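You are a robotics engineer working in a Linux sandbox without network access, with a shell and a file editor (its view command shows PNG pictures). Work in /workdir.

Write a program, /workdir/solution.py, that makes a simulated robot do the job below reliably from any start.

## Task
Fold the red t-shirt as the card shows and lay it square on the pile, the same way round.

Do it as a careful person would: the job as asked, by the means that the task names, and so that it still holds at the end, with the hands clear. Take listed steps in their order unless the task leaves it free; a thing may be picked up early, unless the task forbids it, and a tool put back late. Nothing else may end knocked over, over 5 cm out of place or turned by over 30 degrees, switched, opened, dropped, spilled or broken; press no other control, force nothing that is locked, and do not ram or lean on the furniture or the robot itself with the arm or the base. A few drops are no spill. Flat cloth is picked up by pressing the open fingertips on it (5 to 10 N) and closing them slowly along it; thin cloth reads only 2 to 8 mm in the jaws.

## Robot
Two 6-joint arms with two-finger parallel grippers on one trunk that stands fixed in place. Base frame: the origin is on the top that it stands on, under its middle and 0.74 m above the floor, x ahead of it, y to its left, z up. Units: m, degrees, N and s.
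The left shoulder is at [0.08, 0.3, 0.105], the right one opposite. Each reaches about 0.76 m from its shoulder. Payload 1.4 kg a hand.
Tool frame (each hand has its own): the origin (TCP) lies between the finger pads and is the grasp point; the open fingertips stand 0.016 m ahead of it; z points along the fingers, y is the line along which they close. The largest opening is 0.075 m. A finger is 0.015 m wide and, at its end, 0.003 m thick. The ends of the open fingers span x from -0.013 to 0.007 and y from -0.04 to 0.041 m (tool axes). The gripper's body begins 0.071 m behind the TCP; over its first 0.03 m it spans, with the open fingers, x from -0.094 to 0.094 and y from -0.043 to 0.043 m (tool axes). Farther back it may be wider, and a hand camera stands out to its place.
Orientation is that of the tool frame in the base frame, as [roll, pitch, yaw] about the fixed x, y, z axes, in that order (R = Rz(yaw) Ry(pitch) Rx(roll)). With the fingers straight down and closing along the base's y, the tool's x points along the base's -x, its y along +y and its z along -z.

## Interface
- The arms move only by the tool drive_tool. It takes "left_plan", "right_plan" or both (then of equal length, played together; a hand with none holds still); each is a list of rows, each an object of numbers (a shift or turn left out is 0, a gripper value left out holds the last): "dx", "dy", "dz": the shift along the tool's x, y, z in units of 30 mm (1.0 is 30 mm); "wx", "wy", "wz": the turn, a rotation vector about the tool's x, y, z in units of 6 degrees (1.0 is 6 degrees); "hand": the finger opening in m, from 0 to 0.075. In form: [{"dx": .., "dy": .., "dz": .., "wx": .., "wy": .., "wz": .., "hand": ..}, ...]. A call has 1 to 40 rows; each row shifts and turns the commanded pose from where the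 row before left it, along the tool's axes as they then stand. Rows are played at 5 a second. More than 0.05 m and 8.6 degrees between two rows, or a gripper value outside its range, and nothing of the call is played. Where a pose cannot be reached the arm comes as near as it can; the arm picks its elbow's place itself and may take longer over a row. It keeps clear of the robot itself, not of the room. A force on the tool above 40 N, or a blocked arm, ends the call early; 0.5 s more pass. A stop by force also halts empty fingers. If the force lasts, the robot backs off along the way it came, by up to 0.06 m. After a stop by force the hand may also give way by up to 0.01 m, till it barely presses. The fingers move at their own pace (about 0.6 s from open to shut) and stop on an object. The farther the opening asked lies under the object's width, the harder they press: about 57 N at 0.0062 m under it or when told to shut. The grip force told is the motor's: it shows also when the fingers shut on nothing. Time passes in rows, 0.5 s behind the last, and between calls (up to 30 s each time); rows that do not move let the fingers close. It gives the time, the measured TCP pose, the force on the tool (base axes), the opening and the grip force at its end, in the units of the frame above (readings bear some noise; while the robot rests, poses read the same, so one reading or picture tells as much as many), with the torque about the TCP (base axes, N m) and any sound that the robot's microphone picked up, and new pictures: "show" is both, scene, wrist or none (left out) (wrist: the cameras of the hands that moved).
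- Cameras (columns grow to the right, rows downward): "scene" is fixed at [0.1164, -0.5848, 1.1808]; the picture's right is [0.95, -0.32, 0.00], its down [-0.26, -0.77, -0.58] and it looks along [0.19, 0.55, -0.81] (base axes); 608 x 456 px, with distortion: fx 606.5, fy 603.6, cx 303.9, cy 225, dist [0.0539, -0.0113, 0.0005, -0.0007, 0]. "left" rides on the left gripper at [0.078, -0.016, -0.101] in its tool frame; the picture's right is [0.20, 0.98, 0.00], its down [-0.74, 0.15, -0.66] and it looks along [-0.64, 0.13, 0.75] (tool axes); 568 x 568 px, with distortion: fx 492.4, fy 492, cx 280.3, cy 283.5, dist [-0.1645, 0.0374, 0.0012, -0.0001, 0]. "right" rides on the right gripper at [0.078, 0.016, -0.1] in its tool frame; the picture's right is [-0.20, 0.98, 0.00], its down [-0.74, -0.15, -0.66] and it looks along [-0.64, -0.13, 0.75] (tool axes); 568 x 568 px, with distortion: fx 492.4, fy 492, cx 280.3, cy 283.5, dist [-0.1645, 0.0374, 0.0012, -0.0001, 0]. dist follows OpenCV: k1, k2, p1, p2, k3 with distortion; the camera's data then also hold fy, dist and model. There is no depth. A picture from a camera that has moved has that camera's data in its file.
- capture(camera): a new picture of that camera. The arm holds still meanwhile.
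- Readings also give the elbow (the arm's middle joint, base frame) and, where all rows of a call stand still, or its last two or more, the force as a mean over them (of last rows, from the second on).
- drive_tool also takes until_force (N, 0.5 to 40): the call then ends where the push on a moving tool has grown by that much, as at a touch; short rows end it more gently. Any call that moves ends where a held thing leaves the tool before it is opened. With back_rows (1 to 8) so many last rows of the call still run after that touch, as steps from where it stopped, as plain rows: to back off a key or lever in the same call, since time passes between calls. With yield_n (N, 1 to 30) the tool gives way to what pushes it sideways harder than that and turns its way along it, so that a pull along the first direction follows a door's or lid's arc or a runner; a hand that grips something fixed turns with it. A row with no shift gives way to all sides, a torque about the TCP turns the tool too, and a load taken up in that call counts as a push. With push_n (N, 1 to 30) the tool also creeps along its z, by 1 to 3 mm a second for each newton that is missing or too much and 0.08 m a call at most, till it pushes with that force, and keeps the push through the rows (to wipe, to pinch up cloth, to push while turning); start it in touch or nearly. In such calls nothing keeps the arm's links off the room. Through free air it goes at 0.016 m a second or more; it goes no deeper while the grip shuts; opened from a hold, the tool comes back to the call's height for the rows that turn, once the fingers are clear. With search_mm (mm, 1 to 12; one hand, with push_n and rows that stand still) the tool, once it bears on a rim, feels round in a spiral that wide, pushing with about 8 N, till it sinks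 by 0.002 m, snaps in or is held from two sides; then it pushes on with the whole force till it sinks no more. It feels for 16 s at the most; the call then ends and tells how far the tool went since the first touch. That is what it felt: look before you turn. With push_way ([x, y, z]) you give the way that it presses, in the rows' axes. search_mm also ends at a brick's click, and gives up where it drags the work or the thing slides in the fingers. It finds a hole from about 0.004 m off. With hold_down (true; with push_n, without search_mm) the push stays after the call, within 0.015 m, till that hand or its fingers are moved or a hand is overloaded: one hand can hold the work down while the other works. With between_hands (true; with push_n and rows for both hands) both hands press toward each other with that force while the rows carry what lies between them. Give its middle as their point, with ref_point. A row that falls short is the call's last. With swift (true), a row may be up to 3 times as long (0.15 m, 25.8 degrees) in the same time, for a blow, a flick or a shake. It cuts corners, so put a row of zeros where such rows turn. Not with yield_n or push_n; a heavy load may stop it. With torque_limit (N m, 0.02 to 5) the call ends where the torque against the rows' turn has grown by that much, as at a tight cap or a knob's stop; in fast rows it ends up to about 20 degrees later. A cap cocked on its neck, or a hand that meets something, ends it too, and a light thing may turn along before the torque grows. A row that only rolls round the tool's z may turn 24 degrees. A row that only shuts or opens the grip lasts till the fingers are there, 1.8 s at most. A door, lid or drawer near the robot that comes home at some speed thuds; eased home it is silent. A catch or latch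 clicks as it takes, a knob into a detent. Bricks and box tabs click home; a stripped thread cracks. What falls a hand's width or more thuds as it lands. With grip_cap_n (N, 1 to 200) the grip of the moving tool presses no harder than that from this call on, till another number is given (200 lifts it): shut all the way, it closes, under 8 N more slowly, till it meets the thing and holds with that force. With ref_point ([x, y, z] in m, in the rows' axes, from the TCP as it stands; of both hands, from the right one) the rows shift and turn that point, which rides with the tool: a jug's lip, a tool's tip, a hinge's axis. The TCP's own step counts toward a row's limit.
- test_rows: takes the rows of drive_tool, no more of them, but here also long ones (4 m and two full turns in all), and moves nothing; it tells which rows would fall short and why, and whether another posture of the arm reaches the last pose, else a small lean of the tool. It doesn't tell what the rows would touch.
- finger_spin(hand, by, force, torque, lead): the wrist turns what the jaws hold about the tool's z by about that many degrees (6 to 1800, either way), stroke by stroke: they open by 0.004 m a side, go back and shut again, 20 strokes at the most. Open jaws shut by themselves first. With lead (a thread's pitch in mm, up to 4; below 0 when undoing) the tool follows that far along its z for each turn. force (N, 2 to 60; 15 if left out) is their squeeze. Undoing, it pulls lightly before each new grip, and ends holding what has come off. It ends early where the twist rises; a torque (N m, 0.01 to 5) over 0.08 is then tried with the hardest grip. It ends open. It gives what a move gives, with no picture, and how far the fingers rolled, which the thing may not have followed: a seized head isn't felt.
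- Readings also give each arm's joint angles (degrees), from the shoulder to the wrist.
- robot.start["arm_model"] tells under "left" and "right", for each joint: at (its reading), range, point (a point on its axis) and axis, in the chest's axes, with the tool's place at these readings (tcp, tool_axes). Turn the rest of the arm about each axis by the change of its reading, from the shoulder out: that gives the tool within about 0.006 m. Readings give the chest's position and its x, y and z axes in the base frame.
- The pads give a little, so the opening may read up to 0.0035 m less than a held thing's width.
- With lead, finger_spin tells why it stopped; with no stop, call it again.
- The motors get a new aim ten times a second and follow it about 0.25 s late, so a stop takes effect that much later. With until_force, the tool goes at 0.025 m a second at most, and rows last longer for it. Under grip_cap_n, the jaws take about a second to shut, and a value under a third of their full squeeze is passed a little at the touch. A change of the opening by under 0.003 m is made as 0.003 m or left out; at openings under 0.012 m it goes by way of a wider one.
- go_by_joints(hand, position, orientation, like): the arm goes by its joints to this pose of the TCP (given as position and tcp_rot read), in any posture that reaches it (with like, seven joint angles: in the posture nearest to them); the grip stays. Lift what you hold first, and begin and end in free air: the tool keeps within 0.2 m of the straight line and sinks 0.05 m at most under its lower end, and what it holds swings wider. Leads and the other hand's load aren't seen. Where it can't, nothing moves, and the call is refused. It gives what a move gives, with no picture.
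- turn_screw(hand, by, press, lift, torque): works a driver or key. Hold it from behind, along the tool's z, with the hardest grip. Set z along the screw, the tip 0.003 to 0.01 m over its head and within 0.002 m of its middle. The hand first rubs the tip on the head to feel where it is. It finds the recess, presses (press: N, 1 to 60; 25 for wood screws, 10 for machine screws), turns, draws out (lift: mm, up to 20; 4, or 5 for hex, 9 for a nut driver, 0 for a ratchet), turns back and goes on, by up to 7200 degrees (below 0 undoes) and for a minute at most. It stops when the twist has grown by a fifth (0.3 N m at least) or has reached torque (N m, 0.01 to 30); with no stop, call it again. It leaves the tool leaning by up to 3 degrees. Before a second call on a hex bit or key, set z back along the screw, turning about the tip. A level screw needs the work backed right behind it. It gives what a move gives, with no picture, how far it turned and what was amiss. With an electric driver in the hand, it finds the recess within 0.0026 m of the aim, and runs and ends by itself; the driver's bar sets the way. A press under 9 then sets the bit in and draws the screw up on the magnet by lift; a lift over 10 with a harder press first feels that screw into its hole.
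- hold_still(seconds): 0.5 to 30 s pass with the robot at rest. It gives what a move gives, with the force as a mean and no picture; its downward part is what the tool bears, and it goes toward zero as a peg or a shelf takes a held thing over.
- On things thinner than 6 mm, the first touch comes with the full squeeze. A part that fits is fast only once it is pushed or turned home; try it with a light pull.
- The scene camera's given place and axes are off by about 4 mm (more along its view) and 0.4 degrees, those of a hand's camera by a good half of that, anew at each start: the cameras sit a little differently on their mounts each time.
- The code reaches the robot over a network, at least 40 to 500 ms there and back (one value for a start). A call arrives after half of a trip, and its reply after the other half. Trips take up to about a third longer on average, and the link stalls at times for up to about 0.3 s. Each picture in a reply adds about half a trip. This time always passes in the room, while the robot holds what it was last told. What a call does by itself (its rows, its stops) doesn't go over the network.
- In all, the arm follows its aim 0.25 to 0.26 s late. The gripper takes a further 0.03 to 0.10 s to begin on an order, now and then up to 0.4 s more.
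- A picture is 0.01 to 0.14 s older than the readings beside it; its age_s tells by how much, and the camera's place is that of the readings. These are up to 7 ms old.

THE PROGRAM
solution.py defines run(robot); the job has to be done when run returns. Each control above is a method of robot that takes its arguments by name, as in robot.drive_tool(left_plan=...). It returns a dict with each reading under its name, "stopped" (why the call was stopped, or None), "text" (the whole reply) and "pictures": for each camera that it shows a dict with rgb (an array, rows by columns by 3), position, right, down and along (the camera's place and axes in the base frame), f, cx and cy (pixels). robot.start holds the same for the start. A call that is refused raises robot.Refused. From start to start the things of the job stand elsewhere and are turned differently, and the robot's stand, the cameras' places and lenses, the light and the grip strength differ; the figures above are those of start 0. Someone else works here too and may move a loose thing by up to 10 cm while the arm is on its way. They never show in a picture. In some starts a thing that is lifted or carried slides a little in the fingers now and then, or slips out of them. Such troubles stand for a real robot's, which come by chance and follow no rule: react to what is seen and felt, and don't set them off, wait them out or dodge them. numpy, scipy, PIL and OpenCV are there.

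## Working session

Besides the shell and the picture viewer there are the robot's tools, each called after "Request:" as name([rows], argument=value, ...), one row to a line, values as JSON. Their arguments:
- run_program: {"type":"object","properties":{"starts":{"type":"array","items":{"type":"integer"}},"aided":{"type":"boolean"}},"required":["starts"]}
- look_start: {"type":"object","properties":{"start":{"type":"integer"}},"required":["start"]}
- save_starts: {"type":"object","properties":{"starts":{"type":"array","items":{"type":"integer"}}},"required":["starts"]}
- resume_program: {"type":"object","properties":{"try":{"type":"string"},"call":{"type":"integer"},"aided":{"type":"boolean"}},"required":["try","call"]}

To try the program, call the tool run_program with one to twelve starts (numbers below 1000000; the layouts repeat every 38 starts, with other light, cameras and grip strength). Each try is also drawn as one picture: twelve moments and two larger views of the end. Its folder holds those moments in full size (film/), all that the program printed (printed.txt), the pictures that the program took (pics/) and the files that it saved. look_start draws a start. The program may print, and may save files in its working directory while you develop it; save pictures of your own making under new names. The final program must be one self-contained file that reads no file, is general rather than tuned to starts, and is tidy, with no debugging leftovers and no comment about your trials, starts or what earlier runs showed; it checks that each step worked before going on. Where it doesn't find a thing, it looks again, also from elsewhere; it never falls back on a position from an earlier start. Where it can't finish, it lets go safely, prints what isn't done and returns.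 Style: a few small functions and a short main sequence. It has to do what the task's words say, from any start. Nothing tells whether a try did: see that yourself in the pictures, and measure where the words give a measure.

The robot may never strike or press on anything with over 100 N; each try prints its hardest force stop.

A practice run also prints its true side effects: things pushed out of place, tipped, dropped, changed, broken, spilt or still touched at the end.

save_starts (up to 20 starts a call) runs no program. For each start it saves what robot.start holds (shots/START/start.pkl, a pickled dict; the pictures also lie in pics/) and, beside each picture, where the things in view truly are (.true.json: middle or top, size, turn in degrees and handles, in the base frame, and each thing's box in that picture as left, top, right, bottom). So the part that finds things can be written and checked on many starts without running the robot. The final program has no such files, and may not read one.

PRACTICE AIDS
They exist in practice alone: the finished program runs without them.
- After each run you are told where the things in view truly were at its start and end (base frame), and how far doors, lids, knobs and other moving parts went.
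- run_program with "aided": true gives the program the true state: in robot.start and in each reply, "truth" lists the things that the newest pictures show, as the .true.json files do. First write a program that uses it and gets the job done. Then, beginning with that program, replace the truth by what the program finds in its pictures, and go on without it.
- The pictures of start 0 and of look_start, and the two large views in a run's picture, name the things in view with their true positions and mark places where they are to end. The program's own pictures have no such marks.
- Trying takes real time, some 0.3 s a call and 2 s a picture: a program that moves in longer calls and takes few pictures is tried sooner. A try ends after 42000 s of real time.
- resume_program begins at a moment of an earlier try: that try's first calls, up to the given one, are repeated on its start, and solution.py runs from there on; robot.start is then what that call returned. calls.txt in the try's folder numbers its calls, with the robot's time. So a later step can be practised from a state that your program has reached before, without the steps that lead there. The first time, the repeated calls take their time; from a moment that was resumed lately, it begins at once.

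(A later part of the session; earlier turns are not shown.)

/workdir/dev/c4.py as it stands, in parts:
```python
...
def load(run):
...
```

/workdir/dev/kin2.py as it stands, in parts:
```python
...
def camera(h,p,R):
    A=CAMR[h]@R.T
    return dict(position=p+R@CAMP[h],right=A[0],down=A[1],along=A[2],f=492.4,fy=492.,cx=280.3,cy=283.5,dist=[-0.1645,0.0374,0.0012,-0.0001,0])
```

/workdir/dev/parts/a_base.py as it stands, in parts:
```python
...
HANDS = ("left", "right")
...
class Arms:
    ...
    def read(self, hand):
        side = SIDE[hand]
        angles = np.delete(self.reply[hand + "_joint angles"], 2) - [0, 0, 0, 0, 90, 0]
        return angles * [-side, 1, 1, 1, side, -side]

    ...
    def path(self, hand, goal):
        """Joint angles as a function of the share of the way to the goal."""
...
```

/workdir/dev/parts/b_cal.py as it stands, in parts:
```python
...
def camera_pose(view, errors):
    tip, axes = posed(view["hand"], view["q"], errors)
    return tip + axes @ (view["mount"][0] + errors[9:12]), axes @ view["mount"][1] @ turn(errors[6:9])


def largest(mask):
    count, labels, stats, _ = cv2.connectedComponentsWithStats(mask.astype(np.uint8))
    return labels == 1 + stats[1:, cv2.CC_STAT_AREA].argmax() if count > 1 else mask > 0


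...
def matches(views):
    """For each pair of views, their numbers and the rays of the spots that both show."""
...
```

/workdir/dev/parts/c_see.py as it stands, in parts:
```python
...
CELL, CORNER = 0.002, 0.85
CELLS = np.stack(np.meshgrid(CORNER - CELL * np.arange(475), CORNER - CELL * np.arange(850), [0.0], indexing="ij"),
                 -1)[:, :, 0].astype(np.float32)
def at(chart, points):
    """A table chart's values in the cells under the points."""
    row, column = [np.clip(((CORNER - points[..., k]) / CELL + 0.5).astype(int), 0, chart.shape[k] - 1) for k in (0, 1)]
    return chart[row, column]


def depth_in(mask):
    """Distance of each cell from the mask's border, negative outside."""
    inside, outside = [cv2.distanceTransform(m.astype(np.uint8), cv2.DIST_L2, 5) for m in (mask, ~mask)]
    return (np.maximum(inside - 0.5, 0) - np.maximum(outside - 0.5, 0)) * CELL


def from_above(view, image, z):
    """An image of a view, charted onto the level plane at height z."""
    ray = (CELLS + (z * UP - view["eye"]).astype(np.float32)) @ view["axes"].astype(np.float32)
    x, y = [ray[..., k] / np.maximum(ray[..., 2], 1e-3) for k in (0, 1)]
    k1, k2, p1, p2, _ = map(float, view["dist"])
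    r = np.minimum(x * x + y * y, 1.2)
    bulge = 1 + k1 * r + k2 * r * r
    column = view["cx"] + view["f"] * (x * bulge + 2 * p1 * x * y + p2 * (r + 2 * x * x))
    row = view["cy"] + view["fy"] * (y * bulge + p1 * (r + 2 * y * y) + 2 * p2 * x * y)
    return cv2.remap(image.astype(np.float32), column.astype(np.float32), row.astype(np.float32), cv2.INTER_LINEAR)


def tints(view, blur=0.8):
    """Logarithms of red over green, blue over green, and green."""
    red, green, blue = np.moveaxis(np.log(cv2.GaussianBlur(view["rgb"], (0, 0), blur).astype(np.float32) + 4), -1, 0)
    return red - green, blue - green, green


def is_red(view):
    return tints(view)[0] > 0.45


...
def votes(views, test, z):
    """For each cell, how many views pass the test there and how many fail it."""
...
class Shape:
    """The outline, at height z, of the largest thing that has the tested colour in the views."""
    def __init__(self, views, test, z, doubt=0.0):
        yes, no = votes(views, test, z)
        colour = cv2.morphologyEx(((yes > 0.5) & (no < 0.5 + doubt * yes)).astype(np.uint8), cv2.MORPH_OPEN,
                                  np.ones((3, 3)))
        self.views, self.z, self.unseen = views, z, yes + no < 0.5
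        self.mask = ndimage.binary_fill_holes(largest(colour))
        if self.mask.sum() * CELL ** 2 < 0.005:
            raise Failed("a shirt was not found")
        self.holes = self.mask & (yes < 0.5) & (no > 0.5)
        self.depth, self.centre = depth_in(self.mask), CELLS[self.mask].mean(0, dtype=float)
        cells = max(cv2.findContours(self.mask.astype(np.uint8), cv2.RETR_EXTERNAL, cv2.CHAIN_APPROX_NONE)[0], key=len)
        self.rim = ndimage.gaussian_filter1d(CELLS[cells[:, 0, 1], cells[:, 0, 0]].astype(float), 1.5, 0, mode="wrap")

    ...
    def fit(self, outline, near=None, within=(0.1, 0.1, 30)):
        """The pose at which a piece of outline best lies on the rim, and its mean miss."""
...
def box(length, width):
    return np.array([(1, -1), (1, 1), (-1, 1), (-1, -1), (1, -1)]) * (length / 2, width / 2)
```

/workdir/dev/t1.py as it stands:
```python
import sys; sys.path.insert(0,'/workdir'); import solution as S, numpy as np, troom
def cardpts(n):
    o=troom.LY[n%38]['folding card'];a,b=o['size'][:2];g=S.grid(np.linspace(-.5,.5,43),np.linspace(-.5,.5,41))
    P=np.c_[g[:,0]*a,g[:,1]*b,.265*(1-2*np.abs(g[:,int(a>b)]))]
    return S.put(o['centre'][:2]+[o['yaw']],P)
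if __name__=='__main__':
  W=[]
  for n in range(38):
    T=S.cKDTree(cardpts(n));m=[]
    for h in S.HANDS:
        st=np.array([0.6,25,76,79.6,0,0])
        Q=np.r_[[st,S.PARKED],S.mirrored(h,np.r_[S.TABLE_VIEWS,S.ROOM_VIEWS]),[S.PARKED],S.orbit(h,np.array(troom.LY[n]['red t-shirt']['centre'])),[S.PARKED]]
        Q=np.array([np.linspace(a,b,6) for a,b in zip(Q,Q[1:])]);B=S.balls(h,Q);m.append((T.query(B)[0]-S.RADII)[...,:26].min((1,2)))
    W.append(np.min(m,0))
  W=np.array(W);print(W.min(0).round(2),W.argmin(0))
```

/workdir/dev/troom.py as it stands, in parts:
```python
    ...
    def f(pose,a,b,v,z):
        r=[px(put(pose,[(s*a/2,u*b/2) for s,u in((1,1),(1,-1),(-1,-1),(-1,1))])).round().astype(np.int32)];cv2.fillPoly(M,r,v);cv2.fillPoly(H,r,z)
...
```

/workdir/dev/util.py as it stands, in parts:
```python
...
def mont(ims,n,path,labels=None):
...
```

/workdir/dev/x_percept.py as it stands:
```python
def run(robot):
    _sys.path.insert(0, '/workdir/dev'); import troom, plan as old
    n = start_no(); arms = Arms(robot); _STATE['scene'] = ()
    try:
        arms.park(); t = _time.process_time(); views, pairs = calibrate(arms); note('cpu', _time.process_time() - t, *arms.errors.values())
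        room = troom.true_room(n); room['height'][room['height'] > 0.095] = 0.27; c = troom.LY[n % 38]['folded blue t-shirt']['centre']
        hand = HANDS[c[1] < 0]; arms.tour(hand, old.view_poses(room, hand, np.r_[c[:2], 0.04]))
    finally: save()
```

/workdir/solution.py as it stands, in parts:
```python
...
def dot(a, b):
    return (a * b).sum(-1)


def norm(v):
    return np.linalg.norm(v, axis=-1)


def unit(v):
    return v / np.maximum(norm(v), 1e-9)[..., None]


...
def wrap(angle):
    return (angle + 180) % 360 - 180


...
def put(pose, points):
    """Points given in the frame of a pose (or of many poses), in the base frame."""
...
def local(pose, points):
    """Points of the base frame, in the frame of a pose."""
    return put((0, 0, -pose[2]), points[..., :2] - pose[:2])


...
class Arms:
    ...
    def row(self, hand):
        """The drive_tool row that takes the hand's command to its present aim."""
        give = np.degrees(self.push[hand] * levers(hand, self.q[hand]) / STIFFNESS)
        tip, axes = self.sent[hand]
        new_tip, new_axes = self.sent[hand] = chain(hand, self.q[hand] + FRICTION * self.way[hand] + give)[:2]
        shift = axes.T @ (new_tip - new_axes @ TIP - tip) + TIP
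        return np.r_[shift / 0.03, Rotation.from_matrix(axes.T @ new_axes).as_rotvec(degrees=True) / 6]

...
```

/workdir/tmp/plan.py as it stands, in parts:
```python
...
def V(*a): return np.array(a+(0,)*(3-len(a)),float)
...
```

Request:
run_program(starts=[50,57,39,66,44,69,42,47,58,49,64,72], aided=true)

```text
start 50: the program ran to its end; ended at 108 s after 43 calls; force stops 0; side effects: none; picture: runs/022_start50/film.png
truly, at the start (base frame, m): red t-shirt middle [0.183, 0.076, 0.028], its own corners (two of the hem, then the upper outer ends) [[0.213, 0.018, 0.002], [0.258, 0.098, 0.002], [0.257, 0.139, 0.001], [0.153, -0.012, 0.001]], the middle of its top edge [0.13, 0.163, 0.002], 20% lying open; folded blue t-shirt middle [0.501, 0.257, 0.031], turned 67.0 degrees; folded yellow t-shirt middle [0.494, 0.268, 0.01], turned 65.0 degrees; folding card middle [0.271, 0.511, 0.133], turned 36.0 degrees
truly, at the end (base frame, m): red t-shirt middle [0.183, 0.076, 0.028], its own corners (two of the hem, then the upper outer ends) [[0.213, 0.018, 0.002], [0.258, 0.098, 0.002], [0.257, 0.139, 0.001], [0.153, -0.012, 0.001]], the middle of its top edge [0.13, 0.163, 0.002], 20% lying open; folding card middle [0.271, 0.511, 0.133], turned 36.0 degrees; folded blue t-shirt middle [0.501, 0.257, 0.031], turned 67.0 degrees; folded yellow t-shirt middle [0.494, 0.268, 0.01], turned 65.0 degrees

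start 57: the program ran to its end; ended at 107 s after 43 calls; force stops 0; side effects: none; picture: runs/022_start57/film.png
truly, at the start (base frame, m): red t-shirt middle [0.218, 0.129, 0.028], its own corners (two of the hem, then the upper outer ends) [[0.239, 0.067, 0.002], [0.295, 0.139, 0.002], [0.3, 0.18, 0.001], [0.175, 0.046, 0.001]], the middle of its top edge [0.179, 0.223, 0.002], 20% lying open; folded blue t-shirt middle [0.499, 0.333, 0.031], turned 68.0 degrees; folded yellow t-shirt middle [0.493, 0.344, 0.01], turned 65.0 degrees; folding card middle [0.292, 0.575, 0.133], turned 55.0 degrees
truly, at the end (base frame, m): red t-shirt middle [0.218, 0.129, 0.028], its own corners (two of the hem, then the upper outer ends) [[0.239, 0.067, 0.002], [0.295, 0.139, 0.002], [0.3, 0.18, 0.001], [0.175, 0.046, 0.001]], the middle of its top edge [0.179, 0.223, 0.002], 20% lying open; folding card middle [0.292, 0.575, 0.133], turned 55.0 degrees; folded blue t-shirt middle [0.499, 0.333, 0.031], turned 68.0 degrees; folded yellow t-shirt middle [0.493, 0.344, 0.01], turned 65.0 degrees

start 39: the program ran to its end; ended at 98 s after 43 calls; force stops 0; side effects: none; picture: runs/022_start39/film.png
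truly, at the start (base frame, m): red t-shirt middle [0.234, 0.1, 0.028], its own corners (two of the hem, then the upper outer ends) [[0.249, 0.036, 0.002], [0.312, 0.102, 0.002], [0.321, 0.142, 0.001], [0.183, 0.022, 0.001]], the middle of its top edge [0.205, 0.197, 0.002], 20% lying open; folded blue t-shirt middle [0.556, 0.303, 0.031], turned 26.0 degrees; folded yellow t-shirt middle [0.557, 0.314, 0.01], turned 23.0 degrees; folding card middle [0.32, 0.577, 0.133], turned 63.0 degrees
truly, at the end (base frame, m): red t-shirt middle [0.234, 0.1, 0.028], its own corners (two of the hem, then the upper outer ends) [[0.249, 0.036, 0.002], [0.312, 0.102, 0.002], [0.321, 0.142, 0.001], [0.183, 0.022, 0.001]], the middle of its top edge [0.205, 0.197, 0.002], 20% lying open; folding card middle [0.32, 0.577, 0.133], turned 63.0 degrees; folded blue t-shirt middle [0.556, 0.303, 0.031], turned 26.0 degrees; folded yellow t-shirt middle [0.557, 0.314, 0.01], turned 23.0 degrees

start 66: the program ran to its end; ended at 96 s after 43 calls; force stops 0; side effects: none; picture: runs/022_start66/film.png
truly, at the start (base frame, m): red t-shirt middle [0.227, 0.023, 0.028], its own corners (two of the hem, then the upper outer ends) [[0.252, -0.038, 0.002], [0.303, 0.038, 0.002], [0.305, 0.079, 0.001], [0.189, -0.063, 0.001]], the middle of its top edge [0.182, 0.114, 0.002], 21% lying open; folded blue t-shirt middle [0.393, 0.276, 0.031], turned 68.0 degrees; folded yellow t-shirt middle [0.386, 0.288, 0.01], turned 65.0 degrees; folding card middle [0.314, 0.612, 0.133], turned 47.0 degrees
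truly, at the end (base frame, m): red t-shirt middle [0.227, 0.023, 0.028], its own corners (two of the hem, then the upper outer ends) [[0.252, -0.038, 0.002], [0.303, 0.038, 0.002], [0.305, 0.079, 0.001], [0.189, -0.063, 0.001]], the middle of its top edge [0.182, 0.114, 0.002], 21% lying open; folded blue t-shirt middle [0.393, 0.276, 0.031], turned 68.0 degrees; folded yellow t-shirt middle [0.386, 0.288, 0.01], turned 65.0 degrees; folding card middle [0.314, 0.612, 0.133], turned 47.0 degrees

start 44: the program crashed; ended at 46 s after 30 calls; force stops 0; side effects: none; picture: runs/022_start44/film.png
truly, at the start (base frame, m): red t-shirt middle [0.206, 0.139, 0.028], its own corners (two of the hem, then the upper outer ends) [[0.246, 0.087, 0.002], [0.274, 0.175, 0.002], [0.265, 0.215, 0.001], [0.193, 0.046, 0.001]], the middle of its top edge [0.137, 0.214, 0.002], 21% lying open; folded blue t-shirt middle [0.472, 0.217, 0.031], turned 26.0 degrees; folded yellow t-shirt middle [0.474, 0.228, 0.01], turned 23.0 degrees; folding card middle [0.322, 0.592, 0.133], turned 30.0 degrees
truly, at the end (base frame, m): red t-shirt middle [0.206, 0.139, 0.028], its own corners (two of the hem, then the upper outer ends) [[0.246, 0.087, 0.002], [0.274, 0.175, 0.002], [0.265, 0.215, 0.001], [0.193, 0.046, 0.001]], the middle of its top edge [0.137, 0.214, 0.002], 21% lying open; folded blue t-shirt middle [0.472, 0.217, 0.031], turned 26.0 degrees; folded yellow t-shirt middle [0.474, 0.228, 0.01], turned 23.0 degrees; folding card middle [0.322, 0.592, 0.133], turned 30.0 degrees
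#24 ['tour', 'calibrate'] left hand out of reach, approached as far as the arm can: row 4 (row 4: joint 4 at its end (1 is at the shoulder); short by 0.004 m and 3.0 degrees)
#26 ['tour', 'calibrate'] left hand out of reach, approached as far as the arm can: row 2 (row 2: joint 4 at its end (1 is at the shoulder); short by 0.007 m and 1.0 degrees)
#28 ['tour', 'calibrate'] left hand out of reach, approached as far as the arm can: row 2 (row 2: joint 4 at its end (1 is at the shoulder); short by 0.017 m and 4.0 degrees)
#29 ['tour', 'calibrate'] left hand out of reach, approached as far as the arm can: row 1 (row 1: joint 4 at its end (1 is at the shoulder); short by 0.006 m and 6.0 degrees)
#30 ['tour', 'calibrate'] left hand out of reach, approached as far as the arm can: row 1 (row 1: joint 4 at its end (1 is at the shoulder); short by 0.014 m and 7.0 degrees)
Traceback (most recent call last):
  File "solution.py", line 647, in run
    arms.park(); t = _time.process_time(); views, pairs = calibrate(arms); note('cpu', _time.process_time() - t, *arms.errors.values())
                                                          ~~~~~~~~~^^^^^^
  File "solution.py", line 465, in calibrate
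    views += arms.tour(hand, orbit(hand, centre))
             ~~~~~~~~~^^^^^^^^^^^^^^^^^^^^^^^^^^^
  File "solution.py", line 334, in tour
    self.go(Step({hand: q}), show="wrist")
    ~~~~~~~^^^^^^^^^^^^^^^^^^^^^^^^^^^^^^^
  File "solution.py", line 312, in go
    raise Failed(trouble or "a pose was out of reach")
<run_path>.Failed: a pose was out of reach

start 69: the program ran to its end; ended at 104 s after 43 calls; force stops 0; side effects: none; picture: runs/022_start69/film.png
truly, at the start (base frame, m): red t-shirt middle [0.298, 0.071, 0.028], its own corners (two of the hem, then the upper outer ends) [[0.33, 0.015, 0.002], [0.371, 0.097, 0.002], [0.368, 0.138, 0.001], [0.272, -0.018, 0.001]], the middle of its top edge [0.241, 0.156, 0.002], 20% lying open; folded blue t-shirt middle [0.48, 0.239, 0.031], turned 32.0 degrees; folded yellow t-shirt middle [0.484, 0.254, 0.01], turned 29.0 degrees; folding card middle [0.353, 0.582, 0.133], turned 40.0 degrees
truly, at the end (base frame, m): red t-shirt middle [0.298, 0.071, 0.028], its own corners (two of the hem, then the upper outer ends) [[0.33, 0.015, 0.002], [0.371, 0.097, 0.002], [0.368, 0.138, 0.001], [0.272, -0.018, 0.001]], the middle of its top edge [0.241, 0.156, 0.002], 20% lying open; folded blue t-shirt middle [0.48, 0.239, 0.031], turned 32.0 degrees; folded yellow t-shirt middle [0.484, 0.254, 0.01], turned 29.0 degrees; folding card middle [0.353, 0.582, 0.133], turned 40.0 degrees

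start 42: the program ran to its end; ended at 97 s after 43 calls; force stops 0; side effects: none; picture: runs/022_start42/film.png
truly, at the start (base frame, m): red t-shirt middle [0.333, 0.266, 0.028], its own corners (two of the hem, then the upper outer ends) [[0.343, 0.202, 0.002], [0.41, 0.264, 0.002], [0.422, 0.304, 0.001], [0.277, 0.192, 0.001]], the middle of its top edge [0.309, 0.366, 0.002], 20% lying open; folded blue t-shirt middle [0.547, 0.376, 0.031], turned 79.0 degrees; folded yellow t-shirt middle [0.542, 0.387, 0.01], turned 76.0 degrees; folding card middle [0.296, 0.616, 0.133], turned 51.0 degrees
truly, at the end (base frame, m): red t-shirt middle [0.333, 0.266, 0.028], its own corners (two of the hem, then the upper outer ends) [[0.343, 0.202, 0.002], [0.41, 0.264, 0.002], [0.422, 0.304, 0.001], [0.277, 0.192, 0.001]], the middle of its top edge [0.309, 0.366, 0.002], 20% lying open; folding card middle [0.296, 0.616, 0.133], turned 51.0 degrees; folded blue t-shirt middle [0.547, 0.376, 0.031], turned 79.0 degrees; folded yellow t-shirt middle [0.542, 0.387, 0.01], turned 76.0 degrees

start 47: the program ran to its end; ended at 92 s after 43 calls; force stops 0; side effects: none; picture: runs/022_start47/film.png
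truly, at the start (base frame, m): red t-shirt middle [0.313, 0.262, 0.028], its own corners (two of the hem, then the upper outer ends) [[0.347, 0.206, 0.002], [0.385, 0.289, 0.002], [0.381, 0.33, 0.001], [0.29, 0.171, 0.001]], the middle of its top edge [0.253, 0.345, 0.002], 20% lying open; folded blue t-shirt middle [0.63, 0.43, 0.031], turned 38.0 degrees; folded yellow t-shirt middle [0.634, 0.447, 0.01], turned 36.0 degrees; folding card middle [0.322, 0.608, 0.133], turned 40.0 degrees
truly, at the end (base frame, m): red t-shirt middle [0.313, 0.262, 0.028], its own corners (two of the hem, then the upper outer ends) [[0.347, 0.206, 0.002], [0.385, 0.289, 0.002], [0.381, 0.33, 0.001], [0.29, 0.171, 0.001]], the middle of its top edge [0.253, 0.345, 0.002], 20% lying open; folding card middle [0.322, 0.608, 0.133], turned 40.0 degrees
#30 ['tour', 'calibrate'] left hand out of reach, approached as far as the arm can: row 1 (row 1: joint 4 at its end (1 is at the shoulder); short by 0.026 m and 4.0 degrees)

start 58: the program ran to its end; ended at 92 s after 43 calls; force stops 0; side effects: none; picture: runs/022_start58/film.png
truly, at the start (base frame, m): red t-shirt middle [0.283, 0.213, 0.028], its own corners (two of the hem, then the upper outer ends) [[0.323, 0.161, 0.002], [0.353, 0.248, 0.002], [0.345, 0.288, 0.001], [0.269, 0.121, 0.001]], the middle of its top edge [0.216, 0.29, 0.002], 20% lying open; folded blue t-shirt middle [0.558, 0.541, 0.031], turned 72.0 degrees; folded yellow t-shirt middle [0.553, 0.554, 0.01], turned 70.0 degrees; folding card middle [0.28, 0.715, 0.133], turned 49.0 degrees
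truly, at the end (base frame, m): red t-shirt middle [0.283, 0.213, 0.028], its own corners (two of the hem, then the upper outer ends) [[0.323, 0.161, 0.002], [0.353, 0.248, 0.002], [0.345, 0.288, 0.001], [0.269, 0.121, 0.001]], the middle of its top edge [0.216, 0.29, 0.002], 20% lying open; folding card middle [0.28, 0.715, 0.133], turned 49.0 degrees; folded blue t-shirt middle [0.558, 0.541, 0.031], turned 72.0 degrees

start 49: the program ran to its end; ended at 92 s after 43 calls; force stops 0; side effects: none; picture: runs/022_start49/film.png
truly, at the start (base frame, m): red t-shirt middle [0.224, -0.164, 0.028], its own corners (two of the hem, then the upper outer ends) [[0.159, -0.154, 0.002], [0.198, -0.237, 0.002], [0.232, -0.26, 0.001], [0.17, -0.088, 0.001]], the middle of its top edge [0.325, -0.172, 0.002], 20% lying open; wash basket middle [0.545, 0.37, 0.043], turned -88.0 degrees; folding card middle [0.471, -0.475, 0.133], turned -93.0 degrees; folded blue t-shirt middle [0.189, -0.544, 0.031], turned -115.0 degrees; folded yellow t-shirt middle [0.193, -0.55, 0.01], turned -118.0 degrees
truly, at the end (base frame, m): red t-shirt middle [0.224, -0.164, 0.028], its own corners (two of the hem, then the upper outer ends) [[0.159, -0.154, 0.002], [0.198, -0.237, 0.002], [0.232, -0.26, 0.001], [0.17, -0.088, 0.001]], the middle of its top edge [0.325, -0.172, 0.002], 20% lying open; folded blue t-shirt middle [0.189, -0.544, 0.031], turned -115.0 degrees; folding card middle [0.471, -0.475, 0.133], turned -93.0 degrees; folded yellow t-shirt middle [0.193, -0.55, 0.01], turned -118.0 degrees

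start 64: the program ran to its end; ended at 81 s after 43 calls; force stops 0; side effects: none; picture: runs/022_start64/film.png
truly, at the start (base frame, m): red t-shirt middle [0.231, -0.242, 0.028], its own corners (two of the hem, then the upper outer ends) [[0.166, -0.233, 0.002], [0.206, -0.315, 0.002], [0.239, -0.338, 0.001], [0.176, -0.166, 0.001]], the middle of its top edge [0.332, -0.25, 0.002], 21% lying open; wash basket middle [0.545, 0.32, 0.043], turned -88.0 degrees; folding card middle [0.56, -0.577, 0.133], turned -87.0 degrees; folded blue t-shirt middle [0.202, -0.588, 0.031], turned -109.0 degrees; folded yellow t-shirt middle [0.208, -0.596, 0.01], turned -112.0 degrees
truly, at the end (base frame, m): red t-shirt middle [0.231, -0.242, 0.028], its own corners (two of the hem, then the upper outer ends) [[0.166, -0.233, 0.002], [0.206, -0.315, 0.002], [0.239, -0.338, 0.001], [0.176, -0.166, 0.001]], the middle of its top edge [0.332, -0.25, 0.002], 21% lying open; folded blue t-shirt middle [0.202, -0.588, 0.031], turned -109.0 degrees; folded yellow t-shirt middle [0.208, -0.596, 0.01], turned -112.0 degrees; wash basket middle [0.545, 0.32, 0.043], turned -88.0 degrees; folding card middle [0.56, -0.577, 0.133], turned -87.0 degrees

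start 72: the program crashed; ended at 91 s after 40 calls; force stops 0; side effects: none; picture: runs/022_start72/film.png
truly, at the start (base frame, m): red t-shirt middle [0.214, -0.082, 0.028], its own corners (two of the hem, then the upper outer ends) [[0.158, -0.047, 0.002], [0.161, -0.139, 0.002], [0.182, -0.174, 0.001], [0.195, 0.009, 0.001]], the middle of its top edge [0.304, -0.131, 0.002], 21% lying open; folding card middle [0.529, -0.455, 0.133], turned -98.0 degrees; wash basket middle [0.545, 0.42, 0.043], turned -88.0 degrees; folded blue t-shirt middle [0.165, -0.505, 0.031], turned -55.0 degrees; folded yellow t-shirt middle [0.176, -0.508, 0.01], turned -58.0 degrees
truly, at the end (base frame, m): red t-shirt middle [0.214, -0.082, 0.028], its own corners (two of the hem, then the upper outer ends) [[0.158, -0.047, 0.002], [0.161, -0.139, 0.002], [0.182, -0.174, 0.001], [0.195, 0.009, 0.001]], the middle of its top edge [0.304, -0.131, 0.002], 21% lying open; folded blue t-shirt middle [0.165, -0.505, 0.031], turned -55.0 degrees; folded yellow t-shirt middle [0.176, -0.508, 0.01], turned -58.0 degrees; folding card middle [0.529, -0.455, 0.133], turned -98.0 degrees; wash basket middle [0.545, 0.42, 0.043], turned -88.0 degrees
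#40 ['tour', 'run'] right hand out of reach, approached as far as the arm can: row 9 (row 9: joint 4 at its end (1 is at the shoulder); short by 0.019 m and 16.0 degrees)
Traceback (most recent call last):
  File "solution.py", line 649, in run
    hand = HANDS[c[1] < 0]; arms.tour(hand, old.view_poses(room, hand, np.r_[c[:2], 0.04]))
                            ~~~~~~~~~^^^^^^^^^^^^^^^^^^^^^^^^^^^^^^^^^^^^^^^^^^^^^^^^^^^^^^
  File "solution.py", line 334, in tour
    self.go(Step({hand: q}), show="wrist")
    ~~~~~~~^^^^^^^^^^^^^^^^^^^^^^^^^^^^^^^
  File "solution.py", line 312, in go
    raise Failed(trouble or "a pose was out of reach")
<run_path>.Failed: a pose was out of reach
```

```bash
cd /workdir/dev; sed -n '20,31p' ../runs/022_start44/notes.txt | cut -c1-130; sed -n '39,41p' ../runs/022_start72/notes.txt | cut -c1-150; grep -h cpu ../runs/022_start*/notes.txt | cut -c1-100 | head -4; cat > t2.py <<'E'
import sys; sys.path.insert(0,'/workdir'); import solution as S, numpy as np, pickle
for run,h,a,b in(('022_start44','left',22,30),('022_start72','right',38,40)):
  D=pickle.load(open(f'/workdir/runs/{run}/log.pkl','rb'))
  for l in D['log'][a:b]:
    st=pickle.loads(l['state']);print(l['n'],st['q'][h].round(1),l['pics'][h]['q'].round(1) if h in l['pics'] else '')
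s=pickle.load(open('/workdir/shots/0/start.pkl','rb'));print([j['range'] for j in s['arm_model']['left']['joints']] if 'joints' in s['arm_model']['left'] else s['arm_model']['left'].keys())
E
python3 t2.py
```

```text
#20 tour<calibrate<run t=33 real=2 rows=2S r[318, -322, 322] e[5, 3, -3] F[0, 1, 0] o0.0749
#21 tour<calibrate<run t=34 real=2 rows=3S r[279, -425, 360] e[-3, -1, 0] F[0, 1, -1] o0.0749
#22 tour<calibrate<run t=36 real=2 rows=4S r[324, -303, 257] e[8, 4, -6] F[1, -1, 1] o0.0749
#23 park<tour<calibrate t=38 real=1 rows=6S r[240, -300, 200] e[-2, 0, 0] F[-1, 2, 0] o0.0749
#24 tour<calibrate<run t=40 real=2 rows=4S l[188, 224, 199] e[-2, 4, -1] F[1, 1, 2] o0.0749 left hand out of reach, approached as 
#25 tour<calibrate<run t=41 real=2 rows=2 l[187, 220, 148] e[-2, -1, -2] F[-1, -1, -1] o0.0749
#26 tour<calibrate<run t=42 real=2 rows=2 l[191, 218, 194] e[2, -2, -6] F[0, 1, -1] o0.0749 left hand out of reach, approached as 
#27 tour<calibrate<run t=43 real=1 rows=1S l[186, 222, 152] e[-4, 1, 3] F[0, -1, 2] o0.0749
#28 tour<calibrate<run t=44 real=3 rows=2 l[186, 218, 187] e[-4, -2, -13] F[-1, 0, -3] o0.0749 left hand out of reach, approached 
#29 tour<calibrate<run t=45 real=1 rows=2S l[182, 220, 186] e[-7, 0, -13] F[0, 0, -2] o0.0749 left hand out of reach, approached a
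#30 tour<calibrate<run t=46 real=1 rows=2S l[183, 221, 191] e[-6, 1, -38] F[1, -2, 0] o0.0749 left hand out of reach, approached a
#39 park<tour<calibrate t=67 real=1 rows=6S r[240, -301, 200] e[-1, -1, 0] F[1, 0, 3] o0.0751
cpu 22.787 [-2.333, -0.277, -0.087, -0.401, 0.456, -2.766, -0.109, 0.015, 0.104, 0.002, -0.002, -0.004] [-2.277, 0.222, 0.25, 4.757, 0.465, -0.575, 0.
#40 tour<run t=90 real=12 rows=13S r[199, -378, 245] e[53, 66, -38] F[2, 0, -2] o0.0751 right hand out of reach, approached as far as the arm can: row
cpu 26.352 [1.05, 0.28, 0.189, 1.197, -3.144, -0.887, 0.179, -0.028, -0.023, 0.001, -0.0, -0.001] [0
cpu 25.669 [0.979, 0.183, 0.024, 2.105, 0.24, 1.21, -0.051, -0.054, -0.091, -0.001, 0.001, 0.002] [1
cpu 22.563 [0.452, -0.017, 0.023, 1.368, 0.816, -1.809, -0.027, -0.014, 0.09, 0.006, -0.002, -0.002]
cpu 21.439 [3.836, 0.003, -0.078, 4.234, 0.003, -1.938, 0.491, -0.038, -0.033, 0.004, -0.001, -0.002
23 [  0. -35. 110.  75.   0.   0.] 
24 [ -9.1 -36.4 110.2  87.7  -7.5 -58.7] [ -8.7 -37.9 110.9  87.   -7.1 -56.1]
25 [ -1.2 -30.4 120.3  83.7 -15.2 -49.1] [ -1.1 -29.4 120.4  84.4 -15.5 -49. ]
26 [ -9.1 -36.4 110.2  87.7  -7.5 -58.7] [ -8.4 -35.4 111.3  87.   -8.9 -57.9]
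27 [ -1.2 -30.4 120.3  83.7 -15.2 -49.1] [ -0.9 -31.1 120.   84.8 -14.9 -49.1]
28 [ -9.1 -36.4 110.2  87.7  -7.5 -58.7] [ -7.7 -36.1 113.2  87.   -9.8 -56.8]
29 [-46.6 -39.4 111.1  90.6  25.  -94.6] [-16.9 -38.  112.9  87.2  -1.2 -65.9]
30 [-51.  -41.6 106.3  92.5  28.5 -98.3] [-22.  -39.4 112.2  87.2   3.6 -71.1]
39 [  0. -35. 110.  75.   0.   0.] 
40 [-93.7 -38.6  96.8  95.6  21.7 119.9] [-57.7 -38.1 102.4  87.2  13.5  73.8]
dict_keys(['at', 'range', 'point', 'axis', 'slides', 'tcp', 'tool_axes'])
```

```bash
cd /workdir/dev; cat > ld.py <<'E'
import sys,pickle,time,glob; sys.path.insert(0,'/workdir/dev')
exec(''.join(open(f).read() for f in sorted(glob.glob('/workdir/dev/parts/*.py'))))
from util import mont
import troom
def load(run):
    D=pickle.load(open(f'/workdir/runs/{run}/log.pkl','rb'));return D
def unpack(D,v):
    v={**v,'rgb':cv2.imdecode(v['rgb'],-1)}
    if 'hand' in v: v['eye'],v['axes']=camera_pose(v,D['errors'][v['hand']]);v['unhidden']=D['unhidden'][v['hand']]
    return v
def tours(D,name,k=1): return [unpack(D,v) for l in D['log'] if l['names'][0]=='tour' and name in l['names'][k:] for c,v in l['pics'].items() if c in HANDS]
def oldview(v): return {**v,'eye':np.array(v['position']),'axes':np.array([v['right'],v['down'],v['along']]).T,'unhidden':v['free']}
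def photo(views,z=0.004,power=4):
    t=w=0
    for v in views:
        d=np.minimum(cv2.distanceTransform(np.pad(v['unhidden'].astype(np.uint8),1),cv2.DIST_L2,3)[1:-1,1:-1],150)/150
        k=from_above(v,d,z)[...,None]**power;t=t+from_above(v,v['rgb'],z)*k;w=w+k
    return (t/(w+1e-9)).astype(np.uint8)
def paint(im,polys=(),dots=(),crop=(0.66,0.02,0.5,-0.34),scale=1.25,masks=()):
    im=cv2.resize(im,None,fx=scale,fy=scale,interpolation=cv2.INTER_AREA if scale<1 else cv2.INTER_LINEAR);f=lambda P:((CORNER-np.asarray(P)[...,1::-1])/CELL*scale+(scale-1)/2).round().astype(np.int32)
    cols=[(255,255,0),(0,255,255),(0,255,0),(255,0,255),(255,255,255)]
    for m,c in zip(masks,cols[::-1]): cv2.polylines(im,cv2.findContours(cv2.resize(m.astype(np.uint8),im.shape[1::-1],interpolation=0),cv2.RETR_LIST,cv2.CHAIN_APPROX_NONE)[0],True,c)
    for k,P in enumerate(polys): cv2.polylines(im,[np.ascontiguousarray(f(P))],False,cols[k%5])
    for p in dots: cv2.circle(im,tuple(map(int,f(p))),2,(0,0,255),-1)
    (c0,r0),(c1,r1)=f(np.array([[crop[0],crop[2]],[crop[1],crop[3]]]));return im[max(r0,0):r1,max(c0,0):c1]
E
cat > t2.py <<'E'
from ld import *
ims=[];lab=[]
for n in (44,50,57,58,49,72):
    D=load(f'022_start{n}');V=tours(D,'calibrate');s=Shape(V[:20],is_red,.03,.5);print(n,s.centre.round(2))
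    ims.append(paint(photo(V[:20],0),[s.rim],crop=(.85,-.1,.85,-.85),scale=.72));lab.append(n)
mont(ims,3,'/workdir/tmp/t.png',lab)
E
python3 t2.py
```

```text
44 [0.12 0.73 0.  ]
50 [0.18 0.07 0.  ]
57 [0.21 0.13 0.  ]
58 [0.28 0.21 0.  ]
49 [ 0.24 -0.15  0.  ]
72 [ 0.2  -0.08  0.  ]
```

View /workdir/tmp/t.png

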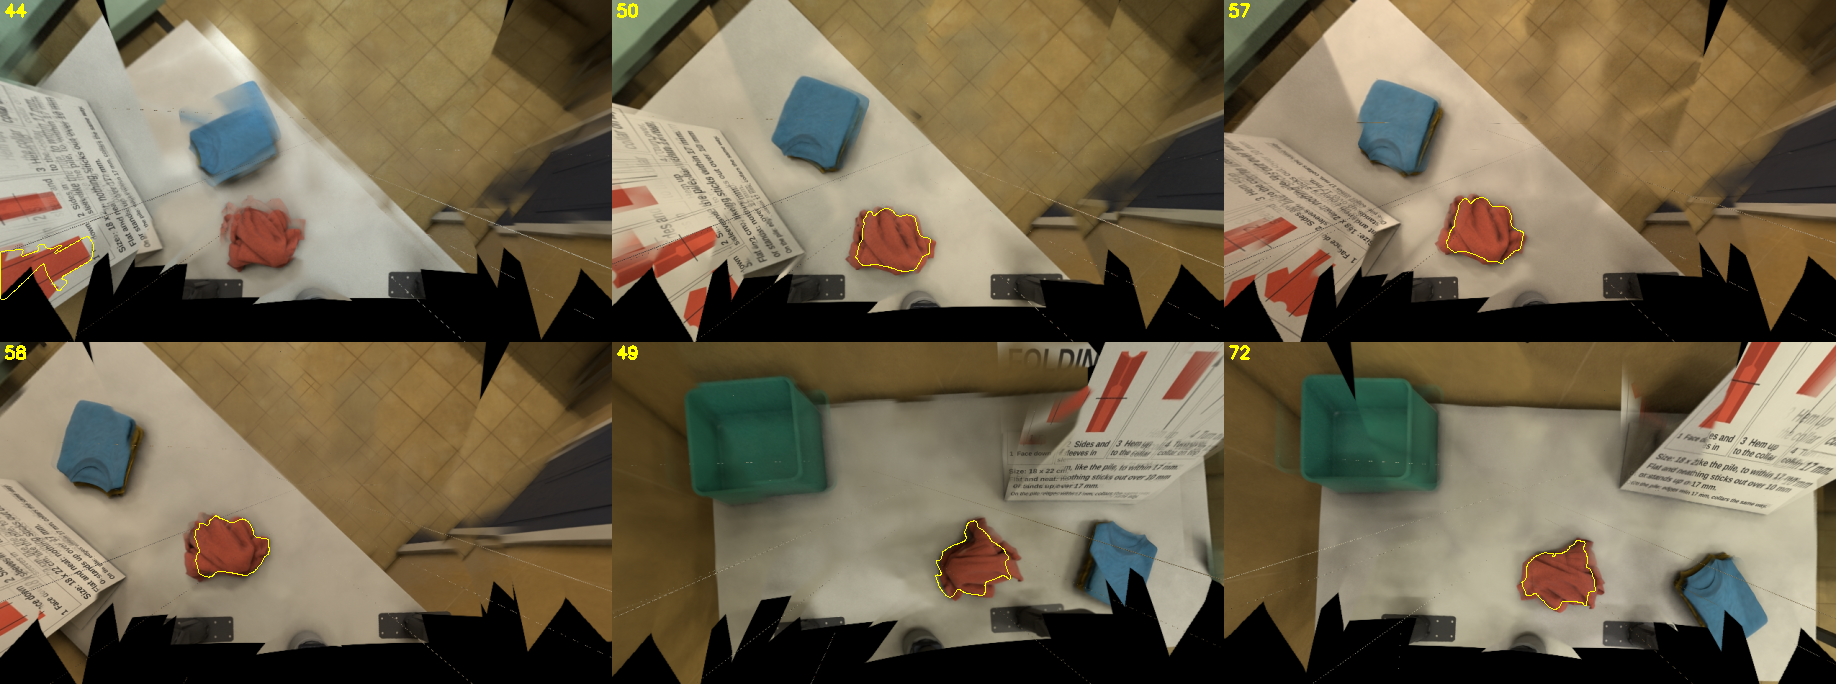

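```bash
cd /workdir/dev; python3 - <<'E'
import re
p='parts/b_cal.py';s=open(p).read()
s=s.replace('''def largest(mask):
    count, labels, stats, _ = cv2.connectedComponentsWithStats(mask.astype(np.uint8))
    return labels == 1 + stats[1:, cv2.CC_STAT_AREA].argmax() if count > 1 else mask > 0
''','''def largest(mask, weight=1.0):
    """The connected part of a mask that has the most weight."""
    labels = ndimage.label(mask)[0]
    return (labels == np.bincount(labels.ravel(), (mask * weight).ravel()).argmax()) & mask
''')
open(p,'w').write(s)
p='parts/c_see.py';s=open(p).read()
s=s.replace('''    return cv2.remap(image.astype(np.float32), column.astype(np.float32), row.astype(np.float32), cv2.INTER_LINEAR)''','''    column, row = np.clip([column, row], -2, 2000).astype(np.float32)
    return cv2.remap(image.astype(np.float32), column, row, cv2.INTER_LINEAR)''')
s=s.replace('''        colour = cv2.morphologyEx(((yes > 0.5) & (no < 0.5 + doubt * yes)).astype(np.uint8), cv2.MORPH_OPEN,
                                  np.ones((3, 3)))
''','''        coloured = ndimage.binary_opening((yes > 0.5) & (no < 0.5 + doubt * yes))
''').replace('largest(colour))','largest(coloured, yes))')
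open(p,'w').write(s)
E
cat > parts/d_room.py <<'E'
# -------------------------------------------------------------------------------------------------------- room

PILE_SIZE, PILE_TOP, LOW_THING, TALL_THING = (0.229, 0.189), 0.042, 0.09, 0.28


def cloud(views, pairs):
    """The places in space of the matched spots."""
    points = []
    for i, j, a, b in pairs:
        a, b, base = unit(a @ views[i]["axes"].T), unit(b @ views[j]["axes"].T), views[j]["eye"] - views[i]["eye"]
        normal = np.cross(a, b)
        sine = norm(normal) + 1e-9
        far_a, far_b = [dot(np.cross(base, ray), normal) / sine ** 2 for ray in (b, a)]
        good = (np.abs(normal @ base) < 0.004 * far_a * sine) & (sine > 0.08) & (far_a > 0.1) & (far_b > 0.1)
        points.append(views[i]["eye"] + a[good] * far_a[good, None])
    points = np.concatenate(points)
    return points[cKDTree(points).query_ball_point(points, 0.025, return_length=True) > 7]


def table_test(views, shirt):
    """A test for the colour that the table has round the shirt, in each hand's camera."""
    ring, colour = (-0.07 < shirt.depth) & (shirt.depth < -0.03), {}
    for hand in HANDS:
        charts = [from_above(view, np.dstack([*tints(view, 2), view["unhidden"] & ~is_red(view)]), 0)[ring]
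                  for view in views if view["hand"] == hand]
        colour[hand] = np.median(np.concatenate([chart[chart[:, 3] > 0.99, :3] for chart in charts]), 0)

    def is_table(view):
        red, blue, green = [tint - usual for tint, usual in zip(tints(view, 2), colour[view["hand"]])]
        return (np.abs(red) < 0.15) & (np.abs(blue) < 0.25) & (green > -1.0)

    return is_table


class Room:
    """Charts of the distance to anything but free table (clear) and of the height of what stands on it."""

    def __init__(self, views, pairs):
        shirt = Shape(views, is_red, 0.01, doubt=0.2)
        yes, no = votes(views, table_test(views, shirt), 0)
        points = cloud(views, pairs)
        points = points[(points[:, 2] > 0.03) & (at(shirt.depth, points) < -0.03)]
        tall = self.near(points[points[:, 2] > LOW_THING], 0.045)
        free = ((yes > 0.5 * no + 0.5) | (shirt.depth > -0.05)) & ~tall & ~self.near(points[points[:, 2] > 0.055], 0.045)
        x, y = CELLS[..., 0], np.abs(CELLS[..., 1])
        robot = (np.hypot(x, y) < 0.05) | ((x < 0.1) & (np.abs(y - 0.3) < 0.1))
        self.free = largest(depth_in(depth_in(free & ~robot) > 0.02) > -0.02, shirt.mask + 1e-6)
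        hull = cv2.convexHull(cv2.findNonZero(self.free.astype(np.uint8)))
        table = cv2.fillPoly(np.zeros(x.shape, np.uint8), [hull], 1) > 0
        self.height = np.where(tall, TALL_THING, LOW_THING * (table & ~self.free & (no > 1) & (depth_in(robot) < -0.03)))
        self.clear = depth_in(self.free)

    @staticmethod
    def near(points, radius):
        return cKDTree(points[:, :2]).query(CELLS[..., :2], distance_upper_bound=radius)[0] < radius

    def add_pile(self, pile):
        outside = (np.abs(local(pile, CELLS)[..., :2]) - np.divide(PILE_SIZE, 2)).max(-1)
        self.pile, self.free = pile, self.free & (outside > 0)
        self.height[(outside < 0.06) & (self.height < TALL_THING)] = 0
        self.height[(outside < 0.005) & (self.height < TALL_THING)] = PILE_TOP
        self.clear = depth_in(self.free)

    def crowding(self, points, margin):
        """Cost of points that have less than margin of free table round them, summed over the last axis."""
        return ((np.clip(margin - at(self.clear, points), 0, 0.12) / 0.025) ** 2).sum(-1)


E
cat > t2.py <<'E'
from ld import *
from t1 import cardpts
ims=[];lab=[]
for n in (50,57,39,66,69,42,47,58,49,64,72):
    D=load(f'022_start{n}');V=tours(D,'calibrate');f=f'/workdir/tmp/pairs{n}.pkl'
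    try: pairs=pickle.load(open(f,'rb'))
    except: pairs=matches(V);pickle.dump(pairs,open(f,'wb'))
    t=time.time();room=Room(V,pairs);t=time.time()-t;b=troom.LY[n%38]['folded blue t-shirt'];pile=np.r_[b['centre'][:2],b['yaw']+90]
    s=Shape(V,is_blue,.035,.3);g,c=s.fit(box(*PILE_SIZE));room.add_pile(g);C=cardpts(n)
    print(n,round(t,1),(local(pile,g)[:2]*1e3).round(),(wrap(2*(g[2]-pile[2]))/2).round(1),round(c*1e3,1),'card clear',at(room.clear,C).max().round(3))
    o=troom.LY[n%38]['folding card'];ph=photo(V[:20],0);ph[...,2]=np.clip(ph[...,2]+room.height*500,0,255)
    ims.append(paint(ph,[put(g,box(*PILE_SIZE)),put(o['centre'][:2]+[o['yaw']],box(*o['size'][:2]))],crop=(.85,-.05,.85,-.45) if n not in(49,64,72) else (.85,-.05,.55,-.75),scale=.7,masks=[room.free]));lab.append(n)
    pickle.dump(room.__dict__,open(f'/workdir/tmp/room{n}.pkl','wb'))
mont(ims,4,'/workdir/tmp/t.png',lab)
E
cat parts/*.py harness.py x_percept.py > ../solution.py; python3 t2.py
```

```text
50 2.0 [  7. -24.] -88.2 6.3 card clear 0.06
57 1.9 [ 16. -33.] -88.5 6.7 card clear 0.065
39 1.9 [ -5. -15.] -88.8 7.2 card clear 0.057
66 1.8 [-23. -14.] 89.1 6.1 card clear 0.071
69 1.6 [-17. -27.] -88.9 6.1 card clear 0.056
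42 1.8 [ 24. -32.] -87.2 6.2 card clear 0.048
47 1.8 [ 7. -8.] -85.9 6.5 card clear 0.04
58 2.0 [ 0. 35.] -5.8 9.1 card clear 0.028
49 1.8 [18.  8.] -87.6 6.5 card clear 0.091
64 1.8 [-7. 48.] -88.1 6.2 card clear 0.01
72 1.9 [-29.  45.] 88.1 7.1 card clear 0.057
```

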